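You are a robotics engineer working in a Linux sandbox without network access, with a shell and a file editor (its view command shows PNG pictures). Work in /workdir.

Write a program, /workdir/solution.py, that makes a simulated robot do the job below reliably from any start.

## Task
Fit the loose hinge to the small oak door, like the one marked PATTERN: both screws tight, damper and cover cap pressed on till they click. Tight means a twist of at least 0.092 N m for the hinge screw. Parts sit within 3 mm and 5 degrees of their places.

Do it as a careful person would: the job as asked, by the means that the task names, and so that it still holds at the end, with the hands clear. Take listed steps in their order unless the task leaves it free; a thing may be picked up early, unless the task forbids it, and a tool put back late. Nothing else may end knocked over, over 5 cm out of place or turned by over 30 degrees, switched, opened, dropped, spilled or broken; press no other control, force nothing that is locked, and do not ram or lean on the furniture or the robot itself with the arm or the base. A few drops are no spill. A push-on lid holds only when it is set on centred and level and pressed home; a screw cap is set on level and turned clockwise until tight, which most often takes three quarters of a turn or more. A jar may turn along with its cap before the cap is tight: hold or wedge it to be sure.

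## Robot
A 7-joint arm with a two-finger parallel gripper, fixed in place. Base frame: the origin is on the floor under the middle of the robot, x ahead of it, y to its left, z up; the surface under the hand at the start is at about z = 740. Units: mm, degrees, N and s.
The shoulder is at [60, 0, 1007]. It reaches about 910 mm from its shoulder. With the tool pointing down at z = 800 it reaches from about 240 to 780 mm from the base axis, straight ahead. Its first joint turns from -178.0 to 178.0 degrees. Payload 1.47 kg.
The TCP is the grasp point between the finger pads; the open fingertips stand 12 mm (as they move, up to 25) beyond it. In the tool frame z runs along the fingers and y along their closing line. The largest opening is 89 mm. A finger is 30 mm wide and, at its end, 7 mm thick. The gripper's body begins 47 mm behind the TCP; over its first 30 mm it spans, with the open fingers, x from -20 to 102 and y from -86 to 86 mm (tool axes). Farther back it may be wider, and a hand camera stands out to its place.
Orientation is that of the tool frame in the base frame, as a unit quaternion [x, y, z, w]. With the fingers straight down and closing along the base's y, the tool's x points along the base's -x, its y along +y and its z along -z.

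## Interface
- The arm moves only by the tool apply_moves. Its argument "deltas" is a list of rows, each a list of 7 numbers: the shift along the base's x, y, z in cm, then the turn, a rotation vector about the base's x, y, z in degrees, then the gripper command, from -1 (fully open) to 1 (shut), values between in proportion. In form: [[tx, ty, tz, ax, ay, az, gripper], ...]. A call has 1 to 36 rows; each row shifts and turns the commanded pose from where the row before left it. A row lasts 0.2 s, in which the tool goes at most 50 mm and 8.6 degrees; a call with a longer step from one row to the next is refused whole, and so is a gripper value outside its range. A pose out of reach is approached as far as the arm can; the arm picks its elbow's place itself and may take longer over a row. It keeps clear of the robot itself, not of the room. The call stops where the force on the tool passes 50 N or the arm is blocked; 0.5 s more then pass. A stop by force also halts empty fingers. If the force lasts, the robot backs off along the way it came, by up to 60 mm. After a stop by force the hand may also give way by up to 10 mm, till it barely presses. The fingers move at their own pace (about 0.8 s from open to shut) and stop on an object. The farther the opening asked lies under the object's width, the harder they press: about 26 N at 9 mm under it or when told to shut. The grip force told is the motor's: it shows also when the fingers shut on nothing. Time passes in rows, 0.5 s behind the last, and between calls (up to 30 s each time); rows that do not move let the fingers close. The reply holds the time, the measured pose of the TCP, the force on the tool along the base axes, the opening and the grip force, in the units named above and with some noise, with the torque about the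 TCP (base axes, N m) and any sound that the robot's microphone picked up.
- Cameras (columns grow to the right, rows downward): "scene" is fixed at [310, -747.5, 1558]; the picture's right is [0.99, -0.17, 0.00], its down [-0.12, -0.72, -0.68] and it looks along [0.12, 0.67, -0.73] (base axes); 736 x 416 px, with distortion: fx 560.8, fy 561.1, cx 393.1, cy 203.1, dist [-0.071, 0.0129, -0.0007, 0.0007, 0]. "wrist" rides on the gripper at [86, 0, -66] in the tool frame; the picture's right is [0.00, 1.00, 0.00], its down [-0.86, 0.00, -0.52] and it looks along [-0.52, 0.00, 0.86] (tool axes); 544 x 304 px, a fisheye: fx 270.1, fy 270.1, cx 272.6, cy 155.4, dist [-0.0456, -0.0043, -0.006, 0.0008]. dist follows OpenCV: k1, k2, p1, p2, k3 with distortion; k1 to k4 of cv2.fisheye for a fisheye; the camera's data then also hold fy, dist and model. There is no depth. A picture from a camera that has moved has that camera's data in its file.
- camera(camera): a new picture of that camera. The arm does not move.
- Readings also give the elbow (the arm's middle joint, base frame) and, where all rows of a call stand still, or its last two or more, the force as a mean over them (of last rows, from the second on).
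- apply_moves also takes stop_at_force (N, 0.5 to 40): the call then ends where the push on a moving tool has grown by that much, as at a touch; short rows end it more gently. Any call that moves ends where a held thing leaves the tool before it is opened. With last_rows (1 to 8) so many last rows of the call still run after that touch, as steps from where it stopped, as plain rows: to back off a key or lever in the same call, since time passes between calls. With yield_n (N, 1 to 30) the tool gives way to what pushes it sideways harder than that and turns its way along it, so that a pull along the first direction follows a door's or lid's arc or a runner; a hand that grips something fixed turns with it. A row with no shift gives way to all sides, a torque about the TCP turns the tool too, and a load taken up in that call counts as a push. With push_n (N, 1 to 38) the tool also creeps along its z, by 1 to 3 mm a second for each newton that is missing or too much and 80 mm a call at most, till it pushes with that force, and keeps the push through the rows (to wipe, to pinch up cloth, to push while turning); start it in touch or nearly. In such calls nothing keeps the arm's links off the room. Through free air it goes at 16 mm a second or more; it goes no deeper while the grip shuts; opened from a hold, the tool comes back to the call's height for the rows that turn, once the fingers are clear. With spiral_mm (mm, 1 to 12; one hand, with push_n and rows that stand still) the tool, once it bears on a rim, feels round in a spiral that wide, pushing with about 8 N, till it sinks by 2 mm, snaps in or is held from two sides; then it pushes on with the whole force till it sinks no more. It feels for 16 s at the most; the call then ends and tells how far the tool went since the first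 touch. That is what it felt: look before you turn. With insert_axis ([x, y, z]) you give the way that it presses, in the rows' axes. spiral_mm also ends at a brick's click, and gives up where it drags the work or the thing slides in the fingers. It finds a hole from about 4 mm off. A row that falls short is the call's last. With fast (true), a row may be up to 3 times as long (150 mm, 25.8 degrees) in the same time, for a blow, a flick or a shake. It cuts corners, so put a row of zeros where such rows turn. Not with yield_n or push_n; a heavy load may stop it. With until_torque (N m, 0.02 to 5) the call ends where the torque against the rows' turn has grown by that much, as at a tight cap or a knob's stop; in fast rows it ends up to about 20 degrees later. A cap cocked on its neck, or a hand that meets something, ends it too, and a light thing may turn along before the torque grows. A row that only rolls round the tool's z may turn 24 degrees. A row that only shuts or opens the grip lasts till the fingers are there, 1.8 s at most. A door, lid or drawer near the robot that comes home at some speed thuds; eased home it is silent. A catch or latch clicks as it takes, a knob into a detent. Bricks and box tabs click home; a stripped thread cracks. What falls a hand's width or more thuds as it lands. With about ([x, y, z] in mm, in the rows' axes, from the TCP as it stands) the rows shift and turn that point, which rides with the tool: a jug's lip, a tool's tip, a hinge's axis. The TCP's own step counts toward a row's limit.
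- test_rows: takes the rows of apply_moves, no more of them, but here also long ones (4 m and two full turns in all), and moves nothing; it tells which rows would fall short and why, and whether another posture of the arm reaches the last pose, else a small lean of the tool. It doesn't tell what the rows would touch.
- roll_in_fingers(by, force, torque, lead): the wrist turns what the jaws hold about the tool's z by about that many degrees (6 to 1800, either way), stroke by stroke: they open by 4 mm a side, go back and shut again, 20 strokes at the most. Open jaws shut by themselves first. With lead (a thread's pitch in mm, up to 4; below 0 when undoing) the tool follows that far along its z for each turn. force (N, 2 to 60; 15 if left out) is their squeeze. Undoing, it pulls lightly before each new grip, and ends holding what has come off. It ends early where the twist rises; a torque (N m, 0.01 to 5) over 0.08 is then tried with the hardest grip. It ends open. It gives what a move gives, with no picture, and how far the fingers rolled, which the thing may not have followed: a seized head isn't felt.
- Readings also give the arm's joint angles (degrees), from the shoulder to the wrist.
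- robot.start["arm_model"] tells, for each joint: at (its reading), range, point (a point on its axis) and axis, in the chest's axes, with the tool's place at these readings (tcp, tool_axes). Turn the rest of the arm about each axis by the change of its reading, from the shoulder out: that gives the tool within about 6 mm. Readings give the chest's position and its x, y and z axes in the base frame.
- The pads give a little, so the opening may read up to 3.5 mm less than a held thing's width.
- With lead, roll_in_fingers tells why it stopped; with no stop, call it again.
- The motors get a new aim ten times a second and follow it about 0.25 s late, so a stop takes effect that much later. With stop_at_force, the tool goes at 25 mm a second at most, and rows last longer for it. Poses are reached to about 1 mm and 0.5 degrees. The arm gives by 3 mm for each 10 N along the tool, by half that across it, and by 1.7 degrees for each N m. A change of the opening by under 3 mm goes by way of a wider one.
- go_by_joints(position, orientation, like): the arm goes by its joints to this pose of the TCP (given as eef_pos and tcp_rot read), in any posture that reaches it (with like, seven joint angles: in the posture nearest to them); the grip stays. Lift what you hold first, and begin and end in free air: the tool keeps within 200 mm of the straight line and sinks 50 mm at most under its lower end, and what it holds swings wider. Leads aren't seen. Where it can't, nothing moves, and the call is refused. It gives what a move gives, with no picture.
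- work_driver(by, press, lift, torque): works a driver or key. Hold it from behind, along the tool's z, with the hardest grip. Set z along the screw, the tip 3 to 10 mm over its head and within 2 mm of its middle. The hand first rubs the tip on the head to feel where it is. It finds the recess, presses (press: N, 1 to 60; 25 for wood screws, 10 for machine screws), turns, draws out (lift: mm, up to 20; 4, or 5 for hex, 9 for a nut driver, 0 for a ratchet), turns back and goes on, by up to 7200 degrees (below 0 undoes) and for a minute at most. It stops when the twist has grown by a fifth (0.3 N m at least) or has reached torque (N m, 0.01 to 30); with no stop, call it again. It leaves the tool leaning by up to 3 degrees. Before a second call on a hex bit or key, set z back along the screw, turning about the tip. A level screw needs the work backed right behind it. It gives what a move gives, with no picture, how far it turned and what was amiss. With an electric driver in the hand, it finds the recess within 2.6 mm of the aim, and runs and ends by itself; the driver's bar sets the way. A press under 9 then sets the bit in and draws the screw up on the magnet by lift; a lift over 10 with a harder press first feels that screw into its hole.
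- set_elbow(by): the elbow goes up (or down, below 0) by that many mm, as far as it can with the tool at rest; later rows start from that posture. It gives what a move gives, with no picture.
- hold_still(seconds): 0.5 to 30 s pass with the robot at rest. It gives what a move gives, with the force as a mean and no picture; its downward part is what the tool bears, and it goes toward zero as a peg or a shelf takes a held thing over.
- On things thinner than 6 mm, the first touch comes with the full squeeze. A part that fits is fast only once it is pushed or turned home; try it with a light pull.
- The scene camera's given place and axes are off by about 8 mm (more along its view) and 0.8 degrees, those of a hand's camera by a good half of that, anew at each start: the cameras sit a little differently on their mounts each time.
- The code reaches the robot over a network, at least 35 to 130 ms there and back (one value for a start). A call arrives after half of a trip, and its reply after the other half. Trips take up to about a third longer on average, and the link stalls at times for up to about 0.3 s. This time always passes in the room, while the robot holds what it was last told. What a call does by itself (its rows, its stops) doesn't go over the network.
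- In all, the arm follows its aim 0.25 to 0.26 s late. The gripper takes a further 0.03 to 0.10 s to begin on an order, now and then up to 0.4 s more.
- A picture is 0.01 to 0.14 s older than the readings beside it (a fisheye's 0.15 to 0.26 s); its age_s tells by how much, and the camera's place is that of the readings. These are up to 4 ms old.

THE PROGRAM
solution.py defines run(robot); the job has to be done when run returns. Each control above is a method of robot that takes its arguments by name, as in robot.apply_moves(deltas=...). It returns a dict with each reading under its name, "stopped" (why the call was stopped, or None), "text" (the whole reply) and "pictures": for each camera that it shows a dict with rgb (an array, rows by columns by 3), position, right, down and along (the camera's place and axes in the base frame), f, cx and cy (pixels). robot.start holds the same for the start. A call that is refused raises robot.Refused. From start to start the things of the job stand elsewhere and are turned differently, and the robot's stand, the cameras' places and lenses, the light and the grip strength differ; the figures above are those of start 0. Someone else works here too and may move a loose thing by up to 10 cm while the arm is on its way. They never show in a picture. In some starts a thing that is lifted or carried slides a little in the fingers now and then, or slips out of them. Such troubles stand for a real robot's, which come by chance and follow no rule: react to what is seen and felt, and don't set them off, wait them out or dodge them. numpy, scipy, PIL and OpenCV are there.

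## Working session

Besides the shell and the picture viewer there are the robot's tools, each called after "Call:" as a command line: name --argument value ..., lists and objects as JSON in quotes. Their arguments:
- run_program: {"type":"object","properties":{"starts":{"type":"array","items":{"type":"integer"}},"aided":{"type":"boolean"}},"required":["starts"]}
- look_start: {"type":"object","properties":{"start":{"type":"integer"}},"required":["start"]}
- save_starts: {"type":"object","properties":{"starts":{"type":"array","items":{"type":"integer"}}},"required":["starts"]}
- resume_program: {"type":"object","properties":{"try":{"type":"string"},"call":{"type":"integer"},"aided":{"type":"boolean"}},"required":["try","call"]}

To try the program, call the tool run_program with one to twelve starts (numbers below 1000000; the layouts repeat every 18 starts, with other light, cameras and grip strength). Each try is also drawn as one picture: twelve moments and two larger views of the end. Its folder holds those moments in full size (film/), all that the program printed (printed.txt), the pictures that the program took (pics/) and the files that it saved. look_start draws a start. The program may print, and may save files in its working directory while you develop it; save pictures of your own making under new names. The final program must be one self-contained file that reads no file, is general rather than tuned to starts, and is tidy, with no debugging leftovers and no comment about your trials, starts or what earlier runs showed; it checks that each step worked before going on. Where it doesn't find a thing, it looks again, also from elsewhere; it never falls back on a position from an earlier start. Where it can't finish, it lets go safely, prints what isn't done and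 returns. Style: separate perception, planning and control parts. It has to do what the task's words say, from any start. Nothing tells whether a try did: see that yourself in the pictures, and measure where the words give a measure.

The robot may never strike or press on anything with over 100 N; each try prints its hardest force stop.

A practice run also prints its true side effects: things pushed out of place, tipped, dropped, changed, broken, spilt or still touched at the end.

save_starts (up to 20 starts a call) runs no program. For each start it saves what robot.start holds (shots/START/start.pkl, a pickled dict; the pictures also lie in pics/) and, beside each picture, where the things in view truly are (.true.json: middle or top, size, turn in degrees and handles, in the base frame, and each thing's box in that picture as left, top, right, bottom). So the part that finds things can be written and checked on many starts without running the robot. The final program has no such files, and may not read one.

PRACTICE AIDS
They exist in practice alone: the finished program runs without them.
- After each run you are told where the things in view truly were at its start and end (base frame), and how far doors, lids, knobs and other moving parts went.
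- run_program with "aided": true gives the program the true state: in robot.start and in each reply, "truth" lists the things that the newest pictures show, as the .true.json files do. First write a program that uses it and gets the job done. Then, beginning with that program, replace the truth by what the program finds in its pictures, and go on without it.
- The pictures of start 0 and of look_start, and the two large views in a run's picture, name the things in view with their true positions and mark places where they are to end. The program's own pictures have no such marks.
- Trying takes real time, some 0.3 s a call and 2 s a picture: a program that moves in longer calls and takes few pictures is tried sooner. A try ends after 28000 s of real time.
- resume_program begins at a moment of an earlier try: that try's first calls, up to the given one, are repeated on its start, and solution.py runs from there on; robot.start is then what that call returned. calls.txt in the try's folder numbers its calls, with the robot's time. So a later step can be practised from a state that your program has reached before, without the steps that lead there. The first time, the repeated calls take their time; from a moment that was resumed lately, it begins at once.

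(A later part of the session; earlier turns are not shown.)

```bash
cd /workdir && cat src/22_scene.py src/23_hold.py
```

```text
@dataclass(eq=False)
class Thing:
    """A loose thing: how it is recognised, where it is (None if not known), and whether it fell since it was last seen."""
    shape: Shape
    cue: Callable
    cue_heights: tuple
    fit: Callable
    sure: float
    frame: np.ndarray = None
    fell: bool = False

    @property
    def middle(self):
        return apply(self.frame, self.shape.middle)

    @property
    def upright(self):
        return self.frame[2, 2] > 0.6

    @property
    def inverted(self):
        return self.frame[2, 2] < -0.6


class Scene:
    """What is known of the table: the jig and the loose things."""

    def __init__(self, jig):
        self.jig = jig
        self.hinge = Thing(HINGE, brass_cue, (5, 45), fit_hinge, 1.2)
        self.damper = Thing(DAMPER, blue_cue, (8, 20), partial(fit_clip, DAMPER, 14), 1.2)
        self.cap = Thing(CAP, dark_cue, (4, 14), partial(fit_clip, CAP, 21), 1.25)
        self.screws = [Thing(SCREW, glint_cue, (2, 14), fit_screw, 1.4) for _ in SCREW_PLACES]
        self.parts = [self.hinge, self.damper, self.cap, *self.screws]
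        self.driver = Thing(DRIVER, orange_cue, (10, 200), partial(fit_driver, jig @ DRIVER_PLACE), 1.15, jig @ DRIVER_PLACE)
        self.misses = []                   # points at which the fingers shut on nothing
        self.clutter = np.zeros((0, 3))    # points of plugs and leads that lie about

    def clouds(self, without=None):
        """The points of the pattern and of each loose thing whose place is known."""
        pattern = self.jig @ PATTERN_PLACE
        placed = [(HINGE, pattern), (DAMPER, pattern @ DAMPER_PLACE), (CAP, pattern @ CAP_PLACE)]
        placed += [(thing.shape, thing.frame) for thing in (*self.parts, self.driver) if thing is not without]
        return [apply(frame, shape.cloud()) for shape, frame in placed if frame is not None]

    def terrain(self, without=None):
        sway = [apply(self.jig, box_points(SWAY, 1.4))] if self.driver.fell else []
        return Terrain(self.jig, [*self.clouds(without), self.clutter, *sway])

    def note_fall(self, thing, frame):
        thing.frame = shift(z=5 - self.terrain(thing).above(apply(frame, thing.shape.middle))) @ frame
        thing.fell = True

    def note_clutter(self, views, near):
        """Map what lies on the table round a point and has a vivid colour in all these views, apart from the known things."""
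        points = box_points((-50, 50, -50, 50, 1, 13), 1.4) + (*near[:2], self.jig[2, 3])
        vivid = np.all([view.sample(view.true_colours[..., 1:].max(2) * view.open, points) > 0.75 for view in views], 0)
        ground = points[:, 2] - Terrain(self.jig, self.clouds()).above(points, 3)
        elsewhere = np.abs(self.clutter - near)[:, :2].max(1) > 50
        self.clutter = np.vstack([self.clutter[elsewhere], points[vivid & (ground < self.jig[2, 3] + 1)]])

    def sightings(self, thing, views, bare, known):
        """Points where these views may show the thing, best first, with their votes."""
        (low, high), glinting = thing.cue_heights, thing.cue is glint_cue

        def plausible(points):
            local, height = apply(inverse(self.jig), points), bare.above(points)
            missed = sum(norm((points - miss)[:, :2]) < 15 for miss in self.misses)
            apart = known.above(points, 4) >= np.minimum(bare.above(points, 4), high if glinting else low)
            return (over(local, [TABLE], -8) & ~over(local, KEEP_OUT + CLAMPS * glinting, 4)
                    & (low <= height) & (height <= high) & apart & (missed < 2))

        return spot(views, thing.cue, self.jig[2, 3] + np.arange(low, high + 40, 2.0), plausible)

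    def candidates(self, thing, views, count, near=None):
        """The evidence and the frame for each of the thing's best sightings, all over or near a point; the best first."""
        bare, known, results = Terrain(self.jig), Terrain(self.jig, self.clouds(thing)), []
        sightings = [(point, vote) for point, vote in self.sightings(thing, views, bare, known)
                     if near is None or norm((point - near)[:2]) < 20 + thing.shape.size / 3]
        for point, vote in sightings[:count]:
            if clear := best_views(views, point, known):
                score, frame = thing.fit(clear, point, point[2] - bare.above(point))
                if np.mean(known.above(apply(frame, thing.shape.cloud())) < -2) < 0.25:
                    results.append((score + vote, frame))
        return sorted(results, key=score_of, reverse=True)


def shows(views, shape, frame):
    """Whether the pictures show the shape at that frame."""
    return edge_scores(shape, level_shifts(1, 0.5) @ frame, views, 0.3).max() > 0.2


def fit_hold(shape, hold, view, descent, floor):
    """The hold on a thing that may have slid between the pads.

    One picture does not tell how far off the thing is; that follows from its meeting the floor after a descent.
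    """
    frame, pads = view.tool @ inverse(hold), view.tool @ shift(z=18)
    forwards = unit(np.cross(pads[:3, 1], Z))
    slides = np.array([pose(along * forwards + across * pads[:3, 1]) for along in line(-30, 30, 0.4) for across in (-0.5, 0, 0.5)])
    results = []
    for pitch in range(-60, 61):
        pivoted = nudge(frame, (0, 0, 0, 0, pitch, 0), pads)
        frames = slides @ shift(z=floor + descent - apply(pivoted, shape.cloud(8))[:, 2].min()) @ pivoted
        scores = edge_scores(shape, frames, [view], 0.3) - 0.03 * abs(pitch) ** 0.5
        results.append((scores.max(), frames[scores.argmax()]))
    return inverse(max(results, key=score_of)[1]) @ view.tool
```

```bash
cd /workdir && cat src/30_kin.py src/31_plan.py src/32_grips.py src/33_planner.py
```

```text
# ======================================================================================================================
# Planning
# ======================================================================================================================

class Kinematics:
    """Elbow-up postures of the arm, from the joint axes that the robot reports."""

    def __init__(self, start):
        model, chest = start["arm_model"], np.array(start["chest position"])
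        self.home = np.array(model["at"])
        self.limits = np.array(model["range"]) + [6, -6]
        self.points = np.array(model["point"]) + chest
        self.axes = unit(np.array(model["axis"]))
        self.tool = pose(np.array(model["tcp"]) + chest, rot(rotvec(np.array(model["tool_axes"]).T)))
        self.shoulder = self.points[0]

    def azimuth(self, position):
        return bearing(np.asarray(position) - self.shoulder)

    def radius(self, position):
        return norm((position - self.shoulder)[..., :2])

    def easier(self, position):
        """The level direction in which a place gets easier to reach."""
        return rot(self.azimuth(position) * Z) @ X * np.sign(480 - self.radius(position))

    def forward(self, angles):
        """For each posture, the tool's pose and a point on and the direction of each joint's axis."""
        frames, points, axes = np.tile(np.eye(4), (len(angles), 1, 1)), [], []
        for point, axis, change in zip(self.points, self.axes, (angles - self.home).T):
            points.append(frames[:, :3, :3] @ point + frames[:, :3, 3])
            axes.append(frames[:, :3, :3] @ axis)
            frames[:, :3, :3] = frames[:, :3, :3] @ rot(change[:, None] * axis)
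            frames[:, :3, 3] = points[-1] - frames[:, :3, :3] @ point
        return frames @ self.tool, np.stack(points, 1), np.stack(axes, 1)

    def forearm(self, angles):
        """For each posture, points on the underside of the wrist and forearm."""
        points = self.forward(angles)[1]
        underside = np.vstack([circle(Z, 60, 30)[0] - 35 * Z, circle(Z, 28, 30)[0][::2] - 65 * Z])
        return (np.linspace(points[:, 4], points[:, 3], 8, axis=1)[:, :5, None] + underside).reshape(len(angles), -1, 3)

    def solve(self, tools, like=None):
        """Joint angles for each tool pose, and whether they reach it."""
        tools = np.asarray(tools)
        angles = np.full((len(tools), 7), (0, 20, 0, 100, 0, 60, 0) if like is None else like, float)
        if like is None:
            angles[:, 0] = self.azimuth(tools[:, :3, 3] - 200 * tools[:, :3, 2])
            angles[:, 6] = wrap(angles[:, 0] - heading_of(tools))
        freedom, unsolved = np.array([1, 1, 0.4, 1, 1, 1, 1]), np.ones(len(tools), bool)
        for _ in range(50):
            now, points, axes = self.forward(angles[unsolved])
            error = np.c_[(tools[unsolved, :3, 3] - now[:, :3, 3]) / 300,
                          np.radians(rotvec(tools[unsolved, :3, :3] @ now[:, :3, :3].transpose(0, 2, 1)))]
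            jacobian = np.concatenate([np.cross(axes, now[:, None, :3, 3] - points) / 300, axes], 2) * freedom[:, None]
            pull = np.linalg.solve(jacobian.transpose(0, 2, 1) @ jacobian + 2e-3 * np.eye(6), error[..., None])
            step = np.degrees(jacobian @ pull)[..., 0] * freedom
            step /= np.maximum(1, np.abs(step).max(1, keepdims=True) / 20)
            angles[unsolved] = np.clip(angles[unsolved] + step, *self.limits.T)
            unsolved[unsolved] = np.abs(error).max(1) > 1e-3
            if not unsolved.any():
                break
        stretch = norm(self.forward(angles)[1][:, 4] - self.shoulder)
        full = norm(self.points[3] - self.shoulder) + norm(self.points[4] - self.points[3])
        return angles, ~unsolved & (stretch < full - 6)

    def twisted(self, angles, tool):
        """Whether the arm holds the tool in another posture than the one that is planned with."""
        return np.abs(self.solve([tool])[0][0] - angles).max() > 110

    def within_reach(self, tool):
        """The pose, drawn in or pushed out as far as the arm needs."""
        tools = np.array([pose(way * self.easier(tool[:3, 3])) @ tool for way in range(0, 200, 6)])
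        return tools[self.solve(tools)[1].argmax()]


class Terrain:
    """How high things stand over each spot of the table. What clears it also clears it anywhere straight above."""
    CELL, SIZE = 1.5, 1000

    def __init__(self, jig, clouds=()):
        self.jig, self.to_jig = jig, inverse(jig)
        self.heights = np.zeros((self.SIZE, self.SIZE), np.float32)
        for x0, x1, y0, y1, _, top in JIG.boxes + KEEP_OUT:
            (i0, i1), (j0, j1) = self._cells(np.array([[x0, y0], [x1, y1]]))
            patch = self.heights[i0:i1 + 1, j0:j1 + 1]
            np.maximum(patch, top, out=patch)
        cv2.circle(self.heights, (self.SIZE // 2,) * 2, round(CUP_RADIUS / self.CELL), CUP_FLOOR, -1)
        for cloud in clouds:
            points = apply(self.to_jig, cloud)
            np.maximum.at(self.heights, self._cells(points), points[:, 2])
        self.widened = {0: self.heights}

    def _cells(self, points):
        cells = np.clip(np.rint(points[..., :2] / self.CELL).astype(int) + self.SIZE // 2, 0, self.SIZE - 1)
        return cells[..., 0], cells[..., 1]

    def above(self, points, margin=0):
        """How far the points are above all that stands within margin of them."""
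        if margin not in self.widened:
            width = 2 * int(np.ceil(margin / self.CELL)) + 1
            self.widened[margin] = cv2.dilate(self.heights, cv2.getStructuringElement(cv2.MORPH_ELLIPSE, (width, width)))
        points = apply(self.to_jig, points)
        return points[..., 2] - self.widened[margin][self._cells(points)]

    def clearance(self, frames, points, margin):
        """For each frame, the least height over the terrain of points that ride with it."""
        return np.array([self.above(apply(frame, points), margin).min() for frame in frames])


HOVER, DRIVER_HOVER = 32, 66


@dataclass(frozen=True, eq=False)
class Grip:
    """A way to hold a thing: the tool's pose in the thing's frame, its width there, the spare opening, and a cost."""
    hold: np.ndarray
    width: float
    spare: float
    cost: float
    hover: float = HOVER


def pinch(heading, pitch, inset=15):
    """The tool's pose for closed fingers whose lowest corner is at z = 0 and at most inset from the z axis."""
    side, inset = (1 if pitch >= 0 else -1), (min(inset, 15 - abs(pitch) / 3) if pitch else inset)
    return turn(z=heading) @ pose(-side * inset * X, hand_down(0, pitch)) @ shift(15 * side, 0, -fingertip(0))


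def pinches(width, spots, headings, pitches, spares):
    """Grips at spots (x, z of the fingers' lowest corner, cost); upright ones and wide openings cost least."""
    return [Grip(shift(x, 0, z) @ pinch(heading, pitch), width, spare, cost + abs(pitch) + spares[0] - spare)
            for (x, z, cost), heading, pitch, spare in itertools.product(spots, headings, pitches, spares)]


def in_rest(rest, grips):
    """Grips that were laid out level round a thing that rests turned."""
    return [replace(grip, hold=inverse(rest) @ grip.hold) for grip in grips]


PITCHES = (0, 10, -10, 20, -20, 30, -30, 42, -42)
SCREW_INSETS = (9, 21)   # off the middle of the pads, so that their corners clear the hinge's link as they turn
GRIPS = {
    HINGE: pinches(18, [(x, z, abs(x + 42) / 2 + 2 * abs(z - 6)) for x in (-35, -42, -50, -60, -70, -80) for z in (2, 6, 9, 12)],
                   (0, 180), PITCHES, (16, 8)),
    DAMPER: pinches(24, [(0, 3, 0), (0, 9, 6), (-8, 3, 8), (8, 3, 8)], (0, 180), PITCHES, (16, 8)),
    CAP: pinches(24, [(0, 2, 0), (0, 5, 6), (-10, 2, 8), (10, 2, 8)], (0, 180), PITCHES, (16, 8)),
    SCREW: [Grip(shift(z=-6.5) @ pinch(heading, pitch, inset), 9, spare, abs(pitch) + 10 * bool(pitch) + inset / 4 - spare)
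            for heading in range(0, 360, 15) for pitch in PITCHES for inset in SCREW_INSETS[:1 if pitch else 2] for spare in (12, 7)],
    DRIVER: [Grip(pose(130 * Z, hand_down(heading, pitch)) @ shift(z=-10), 27, 18, pitch, DRIVER_HOVER)
             for heading in range(0, 360, 45) for pitch in range(0, 66, 5)]}
# Held at the edge of the pads, a screw that stands on its head can be leant over close to the table.
TOPPLING_GRIPS = [Grip(UPSIDE_DOWN @ shift(z=-1) @ pinch(heading, 0, 6), 9, spare, -spare)
                  for heading in range(0, 360, 15) for spare in (12, 7)]
# Taken from behind with the hand nearly level, a lying screw points along the fingers.
RAISING_GRIPS = in_rest(SCREW_LYING, pinches(9, [(2.7, -4.5, 0)], (180,), (60,), (12, 7)))
# So does a lying screwdriver; but its length lets the hand set it up with a steeper grip as well.
LIFTING_GRIPS = [Grip(inverse(DRIVER_LYING) @ shift(along, 0, -11) @ pinch(heading, side * pitch), 27, spare, -pitch - spare - 20 * side)
                 for along in (130, 145) for heading, side in ((180, 1), (0, -1)) for pitch in range(0, 61, 10)
                 for spare in (18, 8)]
SHAFT_GRIPS = in_rest(DRIVER_LYING, pinches(6, [(x, z, 3 * z - x) for x in (64, 55, 40, 25) for z in (-7, -4, -2)],
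                                            (0, 180), PITCHES, (12, 7)))


def working_grips(thing):
    """Grips with which the thing, as it rests, can be put into its place."""
    return GRIPS[thing.shape] if thing.upright else RAISING_GRIPS if thing.shape is SCREW else []


def levelled(thing, heading):
    """The frame and size of the thing as it rests, on z = 0 round the z axis, with x towards the heading."""
    rest = turn(z=-heading) @ pose(rotation=thing.frame[:3, :3])
    points = apply(rest, thing.shape.cloud(8))
    size = np.ptp(points, axis=0)
    return pose(-points.min(0) - size * [0.5, 0.5, 0]) @ rest, size


def tipping_grips(thing):
    """Slanted grips that let the hand tip a thing over by a right angle: onto its underside, or from its back onto its end."""
    rest, (length, width, _) = levelled(thing, bearing(-thing.frame[:3, 0 if thing.inverted else 2]))
    return in_rest(rest, pinches(round(width), [(length / 2 - 22.5, 2, 0)], (0,), (55,), (14, 7))
                   + pinches(round(width), [(length / 2 - 23.2, 2, 0)], (180,), (-35,), (14, 7)))


def grabs(thing):
    """Grips from all round, which leave it to the closing fingers to line the thing up."""
    grips, height = [], 0.6 if thing.shape is SCREW else 2.5
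    for heading in range(0, 360, 10):
        rest, (length, width, _) = levelled(thing, heading)
        spots = [(x, height, 4 * width + abs(x) / 2) for x in np.linspace(-1, 1, 9) * (length / 4 + 9)]
        grips += in_rest(rest, pinches(round(width), spots, (0,), (0,), (12, 6))
                         + pinches(round(width), spots[4:5], (0,), (20, -20, 42, -42), (12, 6)))
    return grips


def askew(grips, yaws):
    """The grips with the hand leant sideways and turned."""
    tips = shift(z=fingertip(0))
    return [replace(grip, cost=grip.cost + 2 * abs(roll) + abs(yaw),
                    hold=grip.hold @ tips @ turn(x=roll) @ turn(z=yaw) @ shift(z=-abs(roll) / 4) @ inverse(tips))
            for grip in grips for roll in (0, 12, -12, 24, -24) for yaw in yaws]


def makeshift_grips(thing):
    """Sets of grips with which to move a thing to a better place, the best set first."""
    if thing.shape is DRIVER:
        return [working_grips(thing) or LIFTING_GRIPS, SHAFT_GRIPS, askew(LIFTING_GRIPS + SHAFT_GRIPS, (0,))]
    if thing.shape is HINGE:
        return [GRIPS[HINGE], askew(GRIPS[HINGE], (0, 25, -25))]
    if thing.shape is SCREW and thing.inverted:
        return [TOPPLING_GRIPS]
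    all_round = grabs(thing)
    return [working_grips(thing) or tipping_grips(thing), all_round, askew(all_round[1::2], (0,))]


def lined_up(hold, shape):
    """The hold after the pads have centred the thing and turned it flat against them."""
    held = inverse(hold)
    if shape.boxes:
        across = max(np.vstack([held[:3, :3].T, -held[:3, :3].T]), key=lambda axis: axis[1])
    else:
        across = unit(Y - held[1, 2] * held[:3, 2]) if abs(held[1, 2]) < 0.8 else Y
    swing = unit(np.cross(across, Y)) * angle_between(across, Y)
    held = nudge(held, (0, 0, 0, *swing), shift(z=fingertip(0) - 6))
    return inverse(shift(y=-apply(held, shape.middle)[1]) @ held)


def backed_off(tool, height):
    """The pose from which the fingers come down on a thing: above, but with no shift along their closing line."""
    return pose(height * unit(Z - tool[2, 1] * tool[:3, 1])) @ tool


def viewing_pose(target, reach, side, tilt, heading):
    """The tool pose that puts the camera at reach from the target, tilted from straight above towards side."""
    rotation = rot(tilt * rot(side * Z) @ Y) @ hand_down(heading, CAMERA_TILT)
    return pose(target - rotation @ apply(CAMERA_MOUNT, reach * Z), rotation)


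def between(first, last, count):
    """Poses evenly spaced on the straight way from first to last; first is left out."""
    swing = rotvec(last[:3, :3] @ first[:3, :3].T)
    return [pose(first[:3, 3] + part * (last - first)[:3, 3], rot(part * swing) @ first[:3, :3])
            for part in np.arange(1, count + 1) / count]


def detour(jig, start, end):
    """The corners of a short way between two points that keeps off the pitfalls as far as it can."""
    def cost(way):
        steps = np.concatenate([line(first, last, 2) for first, last in zip(way, way[1:])])
        return len(steps) + 4 * sum(over(steps, [box]).sum() for box in PITFALLS)

    start, end = apply(inverse(jig), [start, end]) * [1, 1, 0]
    ways = ([start, *via, end] for count in range(4) for via in itertools.permutations(WAYPOINTS, count))
    return apply(jig, min(ways, key=cost))


class Planner:
    """Chooses views, ways, grips and strokes for one state of the table."""

    def __init__(self, kinematics, terrain):
        self.kinematics, self.terrain = kinematics, terrain

    def reaches(self, tools, like=None):
        angles, reached = self.kinematics.solve(tools, like)
        return reached & (self.terrain.above(self.kinematics.forearm(angles), 12).min(1) > 0)

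    def free(self, tools, gap, margin=1.5):
        """Which of the poses the arm can take with the hand clear of everything."""
        free = self.terrain.clearance(tools, hand_points(gap), margin) > 0
        if free.any():
            free[free] = self.reaches(np.asarray(tools)[free])
        return free

    def views(self, target, reach, count, twist=0):
        """Tool poses that see the target from directions as different as the arm and the surroundings allow."""
        sights = [(0, 0)] + [(side + twist, tilt) for tilt in (18, 36) for side in range(0, 360, 30)]
        options = list(itertools.product((0, 60, 130), sights, np.arange(-120, 121, 40) + twist))
        for way in range(0, 400, 40):
            aim, azimuth = target + way * self.kinematics.easier(target), self.kinematics.azimuth(target)
            tools = np.array([viewing_pose(aim, reach + more, azimuth + side, tilt, azimuth + heading)
                              for more, (side, tilt), heading in options])
            lean = angle_between(tools[:, :3, 2], -Z)
            cost = lean / 6 + [more / 5 + abs(heading) / 30 for more, _, heading in options]
            usable = (lean < 48) & (self.terrain.clearance(tools, hand_points(FULL_GAP), 12) > 15)
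            usable[usable] = self.free(tools[usable], FULL_GAP)
            if usable.any():
                break
        else:
            return []
        tools, eyes = tools[usable], (tools[usable] @ CAMERA_MOUNT)[:, :3, 3]
        hidden = self.terrain.above(np.linspace(target, eyes, 60)[3:]).min(0) < 0
        cost, directions = cost[usable] + 60 * hidden, unit(eyes - target)
        chosen = [np.argmin(cost + angle_between(directions, Z))]
        while len(chosen) < count:
            apart = np.min([angle_between(directions, directions[index]) for index in chosen], 0)
            chosen.append(np.argmin(cost - apart))
        return list(tools[chosen[::-1]])

    def route(self, angles, start, end, points):
        """The tool's poses in the lowest clear swing by the joints from over start to over end, and the last posture."""
        def rises_clear(tool, top):
            clearance = self.terrain.clearance([tool, *between(tool, top, 10)], points, 0)
            return clearance[1:].min() >= min(0, clearance[0] - 0.1)

        for rise in range(0, 400, 25):
            level = min(start[2, 3], end[2, 3]) + rise
            tops = [tool if tool[2, 3] >= level else self.kinematics.within_reach(shift(z=level - tool[2, 3]) @ tool)
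                    for tool in (start, end)]
            postures = np.linspace(self.kinematics.solve(tops[:1], angles)[0][0], self.kinematics.solve(tops[1:])[0][0], 40)
            swing = [tops[0], *self.kinematics.forward(postures[2:-2])[0], tops[1]]
            if (self.terrain.clearance(swing, points, 12).min() > 12 and all(map(rises_clear, (start, end), tops))
                    and self.terrain.above(self.kinematics.forearm(postures), 12).min() > 0):
                return swing, postures[-1]
        raise Trouble("there is no clear way for the arm")

    def carriage(self, angles, start, end, points):
        """Tool poses that lead low over the ground from start to end; none if out of reach or if the wrist might flip."""
        first, last = self.kinematics.solve([start], angles)[0][0], self.kinematics.solve([end])[0][0]
        way = detour(self.terrain.jig, start[:3, 3], end[:3, 3])
        for corners in (way, way[[0, -1]]):
            ways = np.r_[0, np.cumsum(norm(np.diff(corners, axis=0)))]
            postures = np.linspace(first, last, int(max(ways[-1] / 16, np.abs(last - first).max() / 6)) + 2)
            tools, steps = self.kinematics.forward(postures)[0], np.arange(len(postures))
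            tools[:, :3, 3] = np.transpose([np.interp(steps / steps[-1] * ways[-1], ways, axis) for axis in corners.T])
            tools[0], tools[-1] = start, end
            lowest = tools[:, 2, 3] + 8 - self.terrain.clearance(tools, points, 12)
            lowest[[0, -1]] = np.maximum(lowest, tools[:, 2, 3])[[0, -1]]
            tools[:, 2, 3] = (lowest - 12 * np.maximum(np.abs(steps - steps[:, None]) - 1, 0)).max(1)
            if first[5] * last[5] > 0 and self.reaches(tools, postures).all():
                return list(tools)
        return []

    def grips(self, thing, grips):
        """Those of the grips that can be taken on the thing where it is, best first."""
        if not grips:
            return
        tools = thing.frame @ np.array([grip.hold for grip in grips])
        sweeps = (apply(tool, np.vstack([hand_points(grip.width), hand_points(grip.width + grip.spare)]))
                  for tool, grip in zip(tools, grips))
        tight = np.array([[self.terrain.above(sweep, margin).min() <= 0 for margin in (1.5, 4.5, 12)] for sweep in sweeps])
        cost = (tight @ [0, 12, 4] + [grip.cost for grip in grips] + angle_between(tools[:, :3, 2], -Z) / 5
                + np.abs(wrap(heading_of(tools) - self.kinematics.azimuth(thing.middle))) / 30)
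        order = [index for index in np.argsort(cost) if not tight[index, 0]]
        for at in range(0, len(order), 60):
            batch = order[at:at + 60]
            hovers = [backed_off(tools[index], grips[index].hover) for index in batch]
            yield from (grips[index] for index in np.compress(self.reaches(tools[batch]) & self.reaches(hovers), batch))

    def dragging(self, thing):
        """Two tool poses between which the shut fingertips, set on top of the thing, draw it into the open; or None."""
        def crowding(way):
            return sum(weight * (self.terrain.above(cloud + part * way, margin) < -2).sum()
                       for part in (0.3, 0.6, 1) for margin, weight in ((0, 4), (12, 1)))

        cloud = apply(thing.frame, thing.shape.cloud())
        top = cloud[np.argmax(cloud[:, 2] - norm((cloud - cloud.mean(0))[:, :2]) / 4)]
        starts = np.array([pose(top) @ pinch(heading, 0) @ shift(x, y)
                           for heading in range(0, 360, 15) for x in (-10, 0, 10) for y in (-3, 0, 3)])
        starts = starts[self.free(shift(z=-1) @ starts, 0) & self.reaches(shift(z=HOVER) @ starts)]
        for way in sorted(circle(Z, 30, 8)[0], key=crowding)[:8]:
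            for start in sorted(starts, key=lambda tool: tool[:3, 3] @ way):
                if self.free(between(start, pose(way) @ start, 8), 0).all():
                    return start, pose(way) @ start
        return None

    def stroke(self, frame, hold, gap):
        """The longest run of clockwise turns about the frame's z that the hand can make with this hold."""
        turns = self.kinematics.azimuth(frame[:3, 3]) - heading_of(frame @ hold) + np.arange(150, -151, -7.5)
        tools = np.array([frame @ turn(z=angle) @ hold for angle in turns])
        free = self.free(tools, gap) & self.reaches(shift(z=15) @ tools)
        free[1:] &= np.abs(np.diff(self.kinematics.solve(tools)[0], axis=0)).max(1) < 45
        runs = [list(run) for usable, run in itertools.groupby(range(len(turns)), lambda index: free[index]) if usable]
        return turns[max(runs, key=len, default=[])]

    def level_spots(self, near, room):
        """Spots with that much bare, level ground round them; near ones that are easy to reach come first."""
        x0, x1, _, y1 = TABLE
        spots = apply(self.terrain.jig, box_points((x0 + 70, x1 - 70, -170, y1 - 70, 0, 0), 25))
        spots[:, 2] -= self.terrain.above(spots)
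        around = np.concatenate([circle(Z, radius, 15)[0] for radius in line(5, room, 15)])
        spots = spots[np.abs(self.terrain.above(spots[:, None] + around, 12)).max(1) < 1]
        awkward = np.maximum(np.abs(self.kinematics.radius(spots) - 520) - 70, 0)
        return spots[np.argsort(norm(spots - near) + 2 * awkward)]

    def proving(self, shape, frame, hold):
        """A frame, turned like the given one, in which the held thing just touches bare ground; and that ground's height."""
        spots, cloud = self.level_spots(frame[:3, 3], 32), shape.cloud(8) @ frame[:3, :3].T
        for spot in sorted(spots, key=lambda spot: -round(spot[2])):
            proving = pose(spot - cloud[:, 2].min() * Z, frame[:3, :3])
            if (self.terrain.above(cloud + proving[:3, 3], 12).min() > -1
                    and self.free([shift(z=height) @ proving @ hold for height in (3, HOVER)], 40).all()):
                return proving, spot[2]
        raise Trouble("there is no bare ground within reach")

    def parking_spots(self, thing):
        spots = self.level_spots(thing.middle, min(thing.shape.size / 2 + 25, 80))
        return spots[apply(self.terrain.to_jig, spots)[:, 2] < 1][:60:6]

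    def stand(self, hold):
        """The least turned frame in which the screwdriver can be set into its stand with this hold, or None."""
        frames = self.terrain.jig @ DRIVER_PLACE @ np.array([turn(z=yaw) for yaw in sorted(range(-180, 180, 45), key=abs)])
        return next(iter(frames[self.free(frames @ hold, 45) & self.reaches(shift(z=DRIVER_HOVER) @ frames @ hold)]), None)

    def parking(self, thing, hold):
        """A frame for the thing, as upright as the hold allows, from which it can be taken well; or None."""
        if thing.shape is DRIVER and hold[2, 3] > HANDLE[:, 2].min():
            return self.stand(hold)
        rests = [rest for rest in (resting(thing.shape, rest) for rest in RESTS[thing.shape])
                 if (rest @ hold)[2, 2] < -0.45 and apply(rest @ hold, hand_points(20))[:, 2].min() > -2]
        for rest in rests:
            for spot in self.parking_spots(thing):
                inwards = pose(spot) @ turn(z=self.kinematics.azimuth(spot) + 180)
                frames = np.array([inwards @ turn(z=angle) @ rest for angle in sorted(range(-180, 180, 30), key=abs)])
                for frame in frames[self.free(shift(z=2) @ frames @ hold, 40) & self.reaches(shift(z=HOVER) @ frames @ hold)]:
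                    parked = replace(thing, frame=frame)
                    if next(self.grips(parked, makeshift_grips(parked)[0]), None):
                        return frame
        return None

    def laying(self, thing, hold):
        """The tool pose over free table that, once lowered, leaves the held thing low, and not upside down again."""
        cloud, options = apply(inverse(hold), thing.shape.cloud(8)), []
        for spot, pitch in itertools.product(self.parking_spots(thing), (60,) if thing.inverted else range(-40, 61, 20)):
            rotation = hand_down(self.kinematics.azimuth(spot), pitch)
            middle, bottom = rotation @ cloud.mean(0), (np.vstack([cloud, hand_points(40)]) @ rotation[2]).min()
            tool = pose(spot - (middle[0], middle[1], bottom - 40), rotation)
            if self.free([tool, shift(z=-38) @ tool], 40).all():
                options.append((middle[2] - bottom, tool))
        if not options:
            raise Trouble("there is no free table within reach")
        return min(options, key=score_of)[1]
```

```bash
cd /workdir && cat src/40_arm.py src/41_worker.py
```

```text
# ======================================================================================================================
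# Control
# ======================================================================================================================

class Arm:
    """Moves the hand, and keeps track of the pose and the opening that it was last told."""

    def __init__(self, robot):
        self.robot, self.reading, self.camera = robot, robot.start, Camera()
        self.aim, self.opening, self.holding, self.clicks = self.tool, FULL_GAP, False, 0

    @property
    def tool(self):
        return pose(self.reading["eef_pos"], Rotation.from_quat(self.reading["tcp_rot"]).as_matrix())

    @property
    def gap(self):
        return self.reading["finger_gap"]

    @property
    def empty(self):
        """Whether the fingers have shut on nothing."""
        return self.gap < 1.5

    @property
    def angles(self):
        return self.reading["joint angles"]

    @property
    def load(self):
        """The upward force on the hand."""
        return self.reading.get("mean force", self.reading["wrist_force"])[2]

    def _take(self, reply, poses, guarded=False):
        """Take in the reply to a move through the poses; True where it went to its end."""
        self.reading, stopped = reply, reply["stopped"]
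        self.clicks += any(sound in reply.get("heard", "") for sound in ("snap", "click"))
        lost = "left the tool" in (stopped or "") or (self.holding and self.empty)
        self.holding = self.opening == 0 and not self.empty
        if not (stopped or lost or "out of reach" in reply["text"]):
            self.aim = poses[-1]
            return True
        tool = self.tool
        passed = [self.aim] + [step for pair in zip([self.aim, *poses], poses) for step in between(*pair, 6)]
        nearest = min(passed, key=lambda step: distance(step, tool) + 40 * np.linalg.norm((step - tool)[:3, :3]))
        self.aim = nearest if "the row's line" in (stopped or "") else tool
        if lost:
            raise Slip("it slipped out of the fingers")
        if not (stopped and guarded):
            raise Trouble(f"the arm did not get there ({stopped or 'out of reach'})")
        return False

    def move(self, *path, step=45, swing=8.4, rest=0, **guard):
        """Follow a path of poses and finger openings, in rows of at most step mm and swing degrees, then rest some rows.

        Returns False where the guard ended the move early.
        """
        states = [(self.aim, self.opening)]
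        for goal in path:
            tool, opening = states[-1]
            if np.isscalar(goal):
                states.append((tool, goal))
            else:
                count = max(distance(tool, goal) / step, norm(rotvec(goal[:3, :3] @ tool[:3, :3].T)) / swing)
                states += [(passed, opening) for passed in between(tool, goal, int(np.ceil(count - 1e-3)))]
        states += states[-1:] * rest
        for at in range(1, len(states), 36):
            tools, openings = zip(*states[at:at + 36])
            rows = [[*((last - first)[:3, 3] / 10).tolist(), *rotvec(last[:3, :3] @ first[:3, :3].T).tolist(),
                     float(np.clip(1 - 2 * opening / FULL_GAP, -1, 1))]
                    for first, last, opening in zip([self.aim, *tools], tools, openings)]
            self.opening = openings[-1]
            if not self._take(self.robot.apply_moves(deltas=rows, **guard), tools, bool(guard)):
                return False
        return True

    def swing(self, path, posture):
        """Go to the path's end by the joints, or along the path where that is refused."""
        try:
            self._take(self.robot.go_by_joints(position=path[-1][:3, 3].tolist(), like=posture.tolist(),
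                                               orientation=Rotation.from_matrix(path[-1][:3, :3]).as_quat().tolist()), path)
        except self.robot.Refused:
            self.move(*path[::3], path[-1])

    def lift(self, height, **options):
        return self.move(shift(z=height) @ self.aim, **options)

    def touch(self, depth, force=4):
        """Go down slowly by at most depth; True at a touch.

        Each stop shifts the commanded pose a little, unannounced; so the aim is first drawn towards the measured pose.
        """
        start, self.aim = self.aim, between(self.aim, self.tool, 2)[0]
        return not self.move(shift(z=-1) @ start, shift(z=-depth) @ start, step=max(0.6, depth / 28), stop_at_force=force)

    def grip(self, opening):
        if opening != self.opening:
            self.move(opening)

    def look(self):
        self.move(self.aim, rest=1)
        return View(self.robot.camera(camera="wrist")["pictures"]["wrist"], self.camera, self.reading["eef_pos"], self.gap)

    def overview(self):
        return View(self.robot.camera(camera="scene")["pictures"]["scene"], Camera())


SURVEY_SPOTS = [(x, y, 25) for x, y in ((-190, -170), (-190, 90), (-190, 330), (20, 350), (220, 320), (220, 60), (90, -170))]
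SEARCH = np.array([pose(0.6 * count ** 0.5 * rot(137.5 * count * Z) @ X) for count in (0, *range(24))])   # an even spiral


class Worker:
    """Looks for things, picks them up, carries them and puts them down."""

    def __init__(self, robot):
        self.arm, self.kinematics = Arm(robot), Kinematics(robot.start)
        self.scene = self.held = self.hold = self.held_width = None
        self.failed_picks, self.troubles_in_hand = [], 0
        self.twists = itertools.cycle((20, 7, 33, 13, 27, 0))   # so that each new search looks from other sides

    def planner(self, without=None):
        return Planner(self.kinematics, self.scene.terrain(without or self.held))

    def travel(self, tool):
        """Go to a pose. A held thing goes slowly and low where the arm allows it, and comes down feeling its way."""
        arm, planner = self.arm, self.planner()
        points, path = hand_points(round(arm.gap)), []
        if self.held:
            points = np.vstack([points, apply(inverse(self.hold), self.held.shape.cloud(8))])
            path = planner.carriage(arm.angles, arm.aim, tool, points)
            arm.move(*path, step=21)
        if not path or self.kinematics.twisted(arm.angles, arm.aim):
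            swing, posture = planner.route(arm.angles, arm.aim, tool, points)
            arm.move(swing[0])
            arm.swing(swing, posture)
        arm.move(tool, **{"step": 5, "stop_at_force": 6} if self.held else {})

    def look_at(self, point, reach, count, twist=0):
        views = []
        for tool in self.planner().views(point, reach, count, twist):
            self.travel(tool)
            self.arm.grip(FULL_GAP)
            views.append(self.arm.look())
        return views

    def survey(self, twist=0):
        spots = apply(self.scene.jig, SURVEY_SPOTS) + 2 * twist * rot(25 * twist * Z) @ X
        return [view for spot in spots for view in self.look_at(spot, 290, 1, twist)]

    def get_bearings(self):
        """Find the jig, calibrate the hand's camera on it, and see roughly where the parts are."""
        views = []
        for attempt in range(4):
            self.scene = Scene(guess_jig([self.arm.overview(), *views])[attempt % 2])
            self.arm.camera.mount = CAMERA_MOUNT
            views = self.look_at(apply(self.scene.jig, (20, 70, 45)), 340, 4, 10 * attempt)
            jig, score = find_jig(views) if views else (None, 0)
            if score > 0.7:
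                break
        else:
            raise Trouble("the door in its jig was not found")
        self.scene = Scene(jig)
        views += self.survey()
        self.arm.camera.tint = table_tint(views, jig)
        close = self.look_at(apply(jig, (-10, 20, 33)), 170, 3)
        self.scene = Scene(calibrate(jig, views + close, (3, 2, 1.5, 1, 1))[0])
        for thing in self.scene.parts:
            thing.frame = next((frame for _, frame in self.scene.candidates(thing, views, 3)), None)

    def leads(self, thing):
        """Frames at which to look for the thing: where it was last seen, round about there, then all over the table."""
        if thing.frame is not None:
            yield thing.frame
            around = self.look_at(thing.middle, 260, 4)
            yield from (frame for _, frame in self.scene.candidates(thing, around, 5)[:2])
        for twist in itertools.islice(self.twists, 2):
            views = self.look_at(apply(self.scene.jig, (20, 70, 45)), 300, 3, twist) + self.survey(twist)
            yield from (frame for _, frame in self.scene.candidates(thing, views, 8)[:4])

    def locate(self, thing):
        """Measure in close views where the thing is, and what lies round it."""
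        best = (0, None, None)
        for lead in self.leads(thing):
            point = apply(lead, thing.shape.middle)
            views = self.look_at(point, 150 + thing.shape.size / 3, 3)
            best = max([best, *((*found, views) for found in self.scene.candidates(thing, views, 2, point))], key=score_of)
            if best[0] > thing.sure:
                break
        if best[0] < 0.75 * thing.sure:
            self.scene.misses.clear()
            raise Trouble(f"the {thing.shape.name} was not found")
        _, thing.frame, views = best
        thing.fell = False
        self.scene.note_clutter(views, thing.middle)

    def choose(self, thing, grips, suits):
        """The best grip that has not failed there yet and whose hold suits what is to follow, or None."""
        def failed(tool):
            return any(distance(tool, other) < 2.5 and np.abs((tool * other)[:3, :3].sum(0)).min() > 0.99
                       for other in self.failed_picks)

        possible = self.planner(thing).grips(thing, grips)
        return next((grip for grip in possible if not failed(thing.frame @ grip.hold) and suits(grip.hold)), None)

    def close_in(self, thing, hover):
        """Go to the hover pose, and make sure that the thing is still below."""
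        self.travel(hover)
        views, frame = best_views([self.arm.look()], thing.middle, self.scene.terrain(thing)), thing.frame
        if views and not shows(views, thing.shape, frame):
            self.locate(thing)
            if distance(thing.frame, frame) > 3:
                raise Trouble(f"the {thing.shape.name} is no longer where it was")
            self.travel(hover)

    def pick(self, thing, grip, exact=True):
        arm, tool = self.arm, thing.frame @ grip.hold
        arm.grip(grip.width + grip.spare)
        self.close_in(thing, backed_off(tool, grip.hover))
        arm.grip(grip.width + grip.spare)
        self.failed_picks.append(tool)
        grazing = self.scene.terrain(thing).clearance([tool], hand_points(grip.width), 0)[0] < (1 if exact else 3)
        if arm.move(shift(z=3 * grazing) @ tool, step=4, stop_at_force=6) and grazing:
            arm.touch(6, 3)
        if distance(arm.tool, tool) > 4:
            raise Trouble(f"the fingers did not get down to the {thing.shape.name}")
        arm.grip(0)
        if arm.empty:
            self.scene.misses.append(thing.middle)
        if arm.empty or (exact and abs(arm.gap - grip.width) > 2):
            raise Trouble(f"the fingers did not get hold of the {thing.shape.name}")
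        self.failed_picks.clear()
        self.held, self.hold, self.held_width = thing, lined_up(inverse(thing.frame) @ arm.tool, thing.shape), grip.width
        self.troubles_in_hand = 0
        arm.lift(12, step=4)

    def drag(self, thing):
        """Draw a thing out of a tight place with the shut fingertips; False where they cannot get at it."""
        arm, path = self.arm, self.planner(thing).dragging(thing)
        if path is None or (thing is self.scene.driver and thing.upright):
            return False
        self.travel(shift(z=HOVER) @ path[0])
        arm.move(0, shift(z=8) @ path[0], step=8)
        arm.touch(12)
        pressed = shift(z=arm.tool[2, 3] - path[0][2, 3] - 1.2)
        arm.move(pressed @ path[0])
        arm.move(pressed @ path[1], step=3, stop_at_force=10)
        thing.frame = pose((arm.tool - pressed @ path[0])[:3, 3] / 2) @ thing.frame
        arm.lift(HOVER)
        self.failed_picks.clear()
        return True

    def rearrange(self, thing):
        """Move a thing to where it can be taken well, and turn it as far towards upright as one grip allows."""
        def can_be_put_down(hold):
            return grips is TOPPLING_GRIPS or planner.parking(thing, lined_up(hold, thing.shape)) is not None

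        planner = self.planner(thing)
        if len(self.failed_picks) > 1 and self.drag(thing):
            return
        for grips in makeshift_grips(thing):
            if grip := self.choose(thing, grips, can_be_put_down):
                self.pick(thing, grip, exact=False)
                return self.park()
        self.failed_picks.clear()
        if not self.drag(thing):
            raise Trouble(f"the {thing.shape.name} cannot be gripped where it is")

    def fetch(self, thing, suits):
        """Pick a located thing up with a hold that suits what is to follow; where none can be had, move it first."""
        for _ in range(6):
            if len(self.failed_picks) < 3 and (grip := self.choose(thing, working_grips(thing), suits)):
                return self.pick(thing, grip)
            self.rearrange(thing)
            self.locate(thing)
        raise Trouble(f"the {thing.shape.name} does not come to lie well")

    def draw_out(self):
        """Lift the screwdriver from its stand, and feel sideways that its tip is free; if not, let it down again."""
        top = shift(z=DRIVER_HOVER - 12) @ self.arm.aim
        self.arm.move(top, step=21)
        if not self.arm.move(top @ shift(y=14), step=3, stop_at_force=3):
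            self.arm.move(top)
            self.arm.touch(DRIVER_HOVER + 4, 5)
            self.release(18, DRIVER_HOVER)
            raise Trouble("the screwdriver slid back into its stand")

    @property
    def held_frame(self):
        return self.arm.tool @ inverse(self.hold)

    def lower(self, frame, start, force):
        """Lower the held thing from start mm over a frame until it bears; returns how far above the frame it stopped."""
        arm, goal = self.arm, frame @ self.hold
        arm.lift(max(0, goal[2, 3] + start - arm.aim[2, 3]))
        if arm.move(shift(z=start) @ goal, step=5, stop_at_force=6):
            arm.touch(start + 3 + force / 3, force)
        return arm.tool[2, 3] - goal[2, 3]

    def release(self, spare=10, hover=HOVER):
        self.held.frame, self.held = self.held_frame, None
        self.arm.grip(self.arm.gap + spare)
        self.arm.move(backed_off(self.arm.aim, hover), step=12)

    def measure_hold(self, frame):
        """Find out anew how the held thing sits in the fingers, by a look and a touch on bare ground."""
        proving, floor = self.planner().proving(self.held.shape, frame, self.hold)
        self.travel(shift(z=25) @ proving @ self.hold)
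        view = self.arm.look()
        if not any(self.arm.touch(55, 3) for _ in range(2)):
            raise Trouble(f"the {self.held.shape.name} has slid too far in the fingers")
        self.hold = fit_hold(self.held.shape, self.hold, view, (view.tool - self.arm.tool)[2, 3], floor)
        self.arm.lift(10)
        if not self.planner().free([shift(z=1) @ frame @ self.hold], self.held_width, 0)[0]:
            raise Trouble(f"the {self.held.shape.name} has slid too far in the fingers")

    def approaches(self, frame, hover):
        """Bring the held thing over a frame and yield places to try round it, measuring the hold anew now and then."""
        self.travel(shift(z=hover) @ frame @ self.hold)
        view = self.arm.look()
        if abs(self.arm.gap - self.held_width) > 2.5:
            raise Trouble(f"the {self.held.shape.name} is no longer held properly")
        if shows([view], self.held.shape, self.held_frame):
            yield from frame @ SEARCH[:5]
        for count in (12, len(SEARCH)):
            self.measure_hold(frame)
            self.travel(shift(z=hover) @ frame @ self.hold)
            yield from frame @ SEARCH[:count]
        raise Trouble(f"the {self.held.shape.name} does not go into place")

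    def insert(self, frame, start, force, slack):
        """Lower the held thing into a frame, until it bears within slack of it."""
        for place in self.approaches(frame, start + 8):
            if abs(self.lower(place, start, force)) < slack:
                return

    def park(self):
        """Put the held thing down: the screwdriver into its stand, a part on free table, upright if the hold allows."""
        frame = self.planner().parking(self.held, self.hold) if self.troubles_in_hand < 3 else None
        if frame is None:
            self.travel(self.planner().laying(self.held, self.hold))
            self.arm.touch(80)
            self.release()
        elif self.held is self.scene.driver:
            self.insert(frame, 60, 5, 20)
            self.release(18, DRIVER_HOVER)
        else:
            self.travel(shift(z=12) @ frame @ self.hold)
            if self.lower(frame, 6, 3) < -3:
                self.arm.touch(HOVER)
            self.release()

    def recover(self):
        """After a Trouble, get the hand empty and clear."""
        arm = self.arm
        with suppress(Trouble):
            arm.move(rest=3)
        if self.held and arm.empty:
            self.scene.note_fall(self.held, self.held_frame)
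            self.held = None
        if not self.held:
            arm.grip(min(arm.gap + 8, FULL_GAP))
        arm.move(self.kinematics.within_reach(shift(z=15) @ arm.aim), step=8)
        if self.held:
            self.troubles_in_hand += 1
            self.park()

    def withdraw(self, home):
        self.recover()
        self.travel(home)
        self.arm.grip(FULL_GAP)
```

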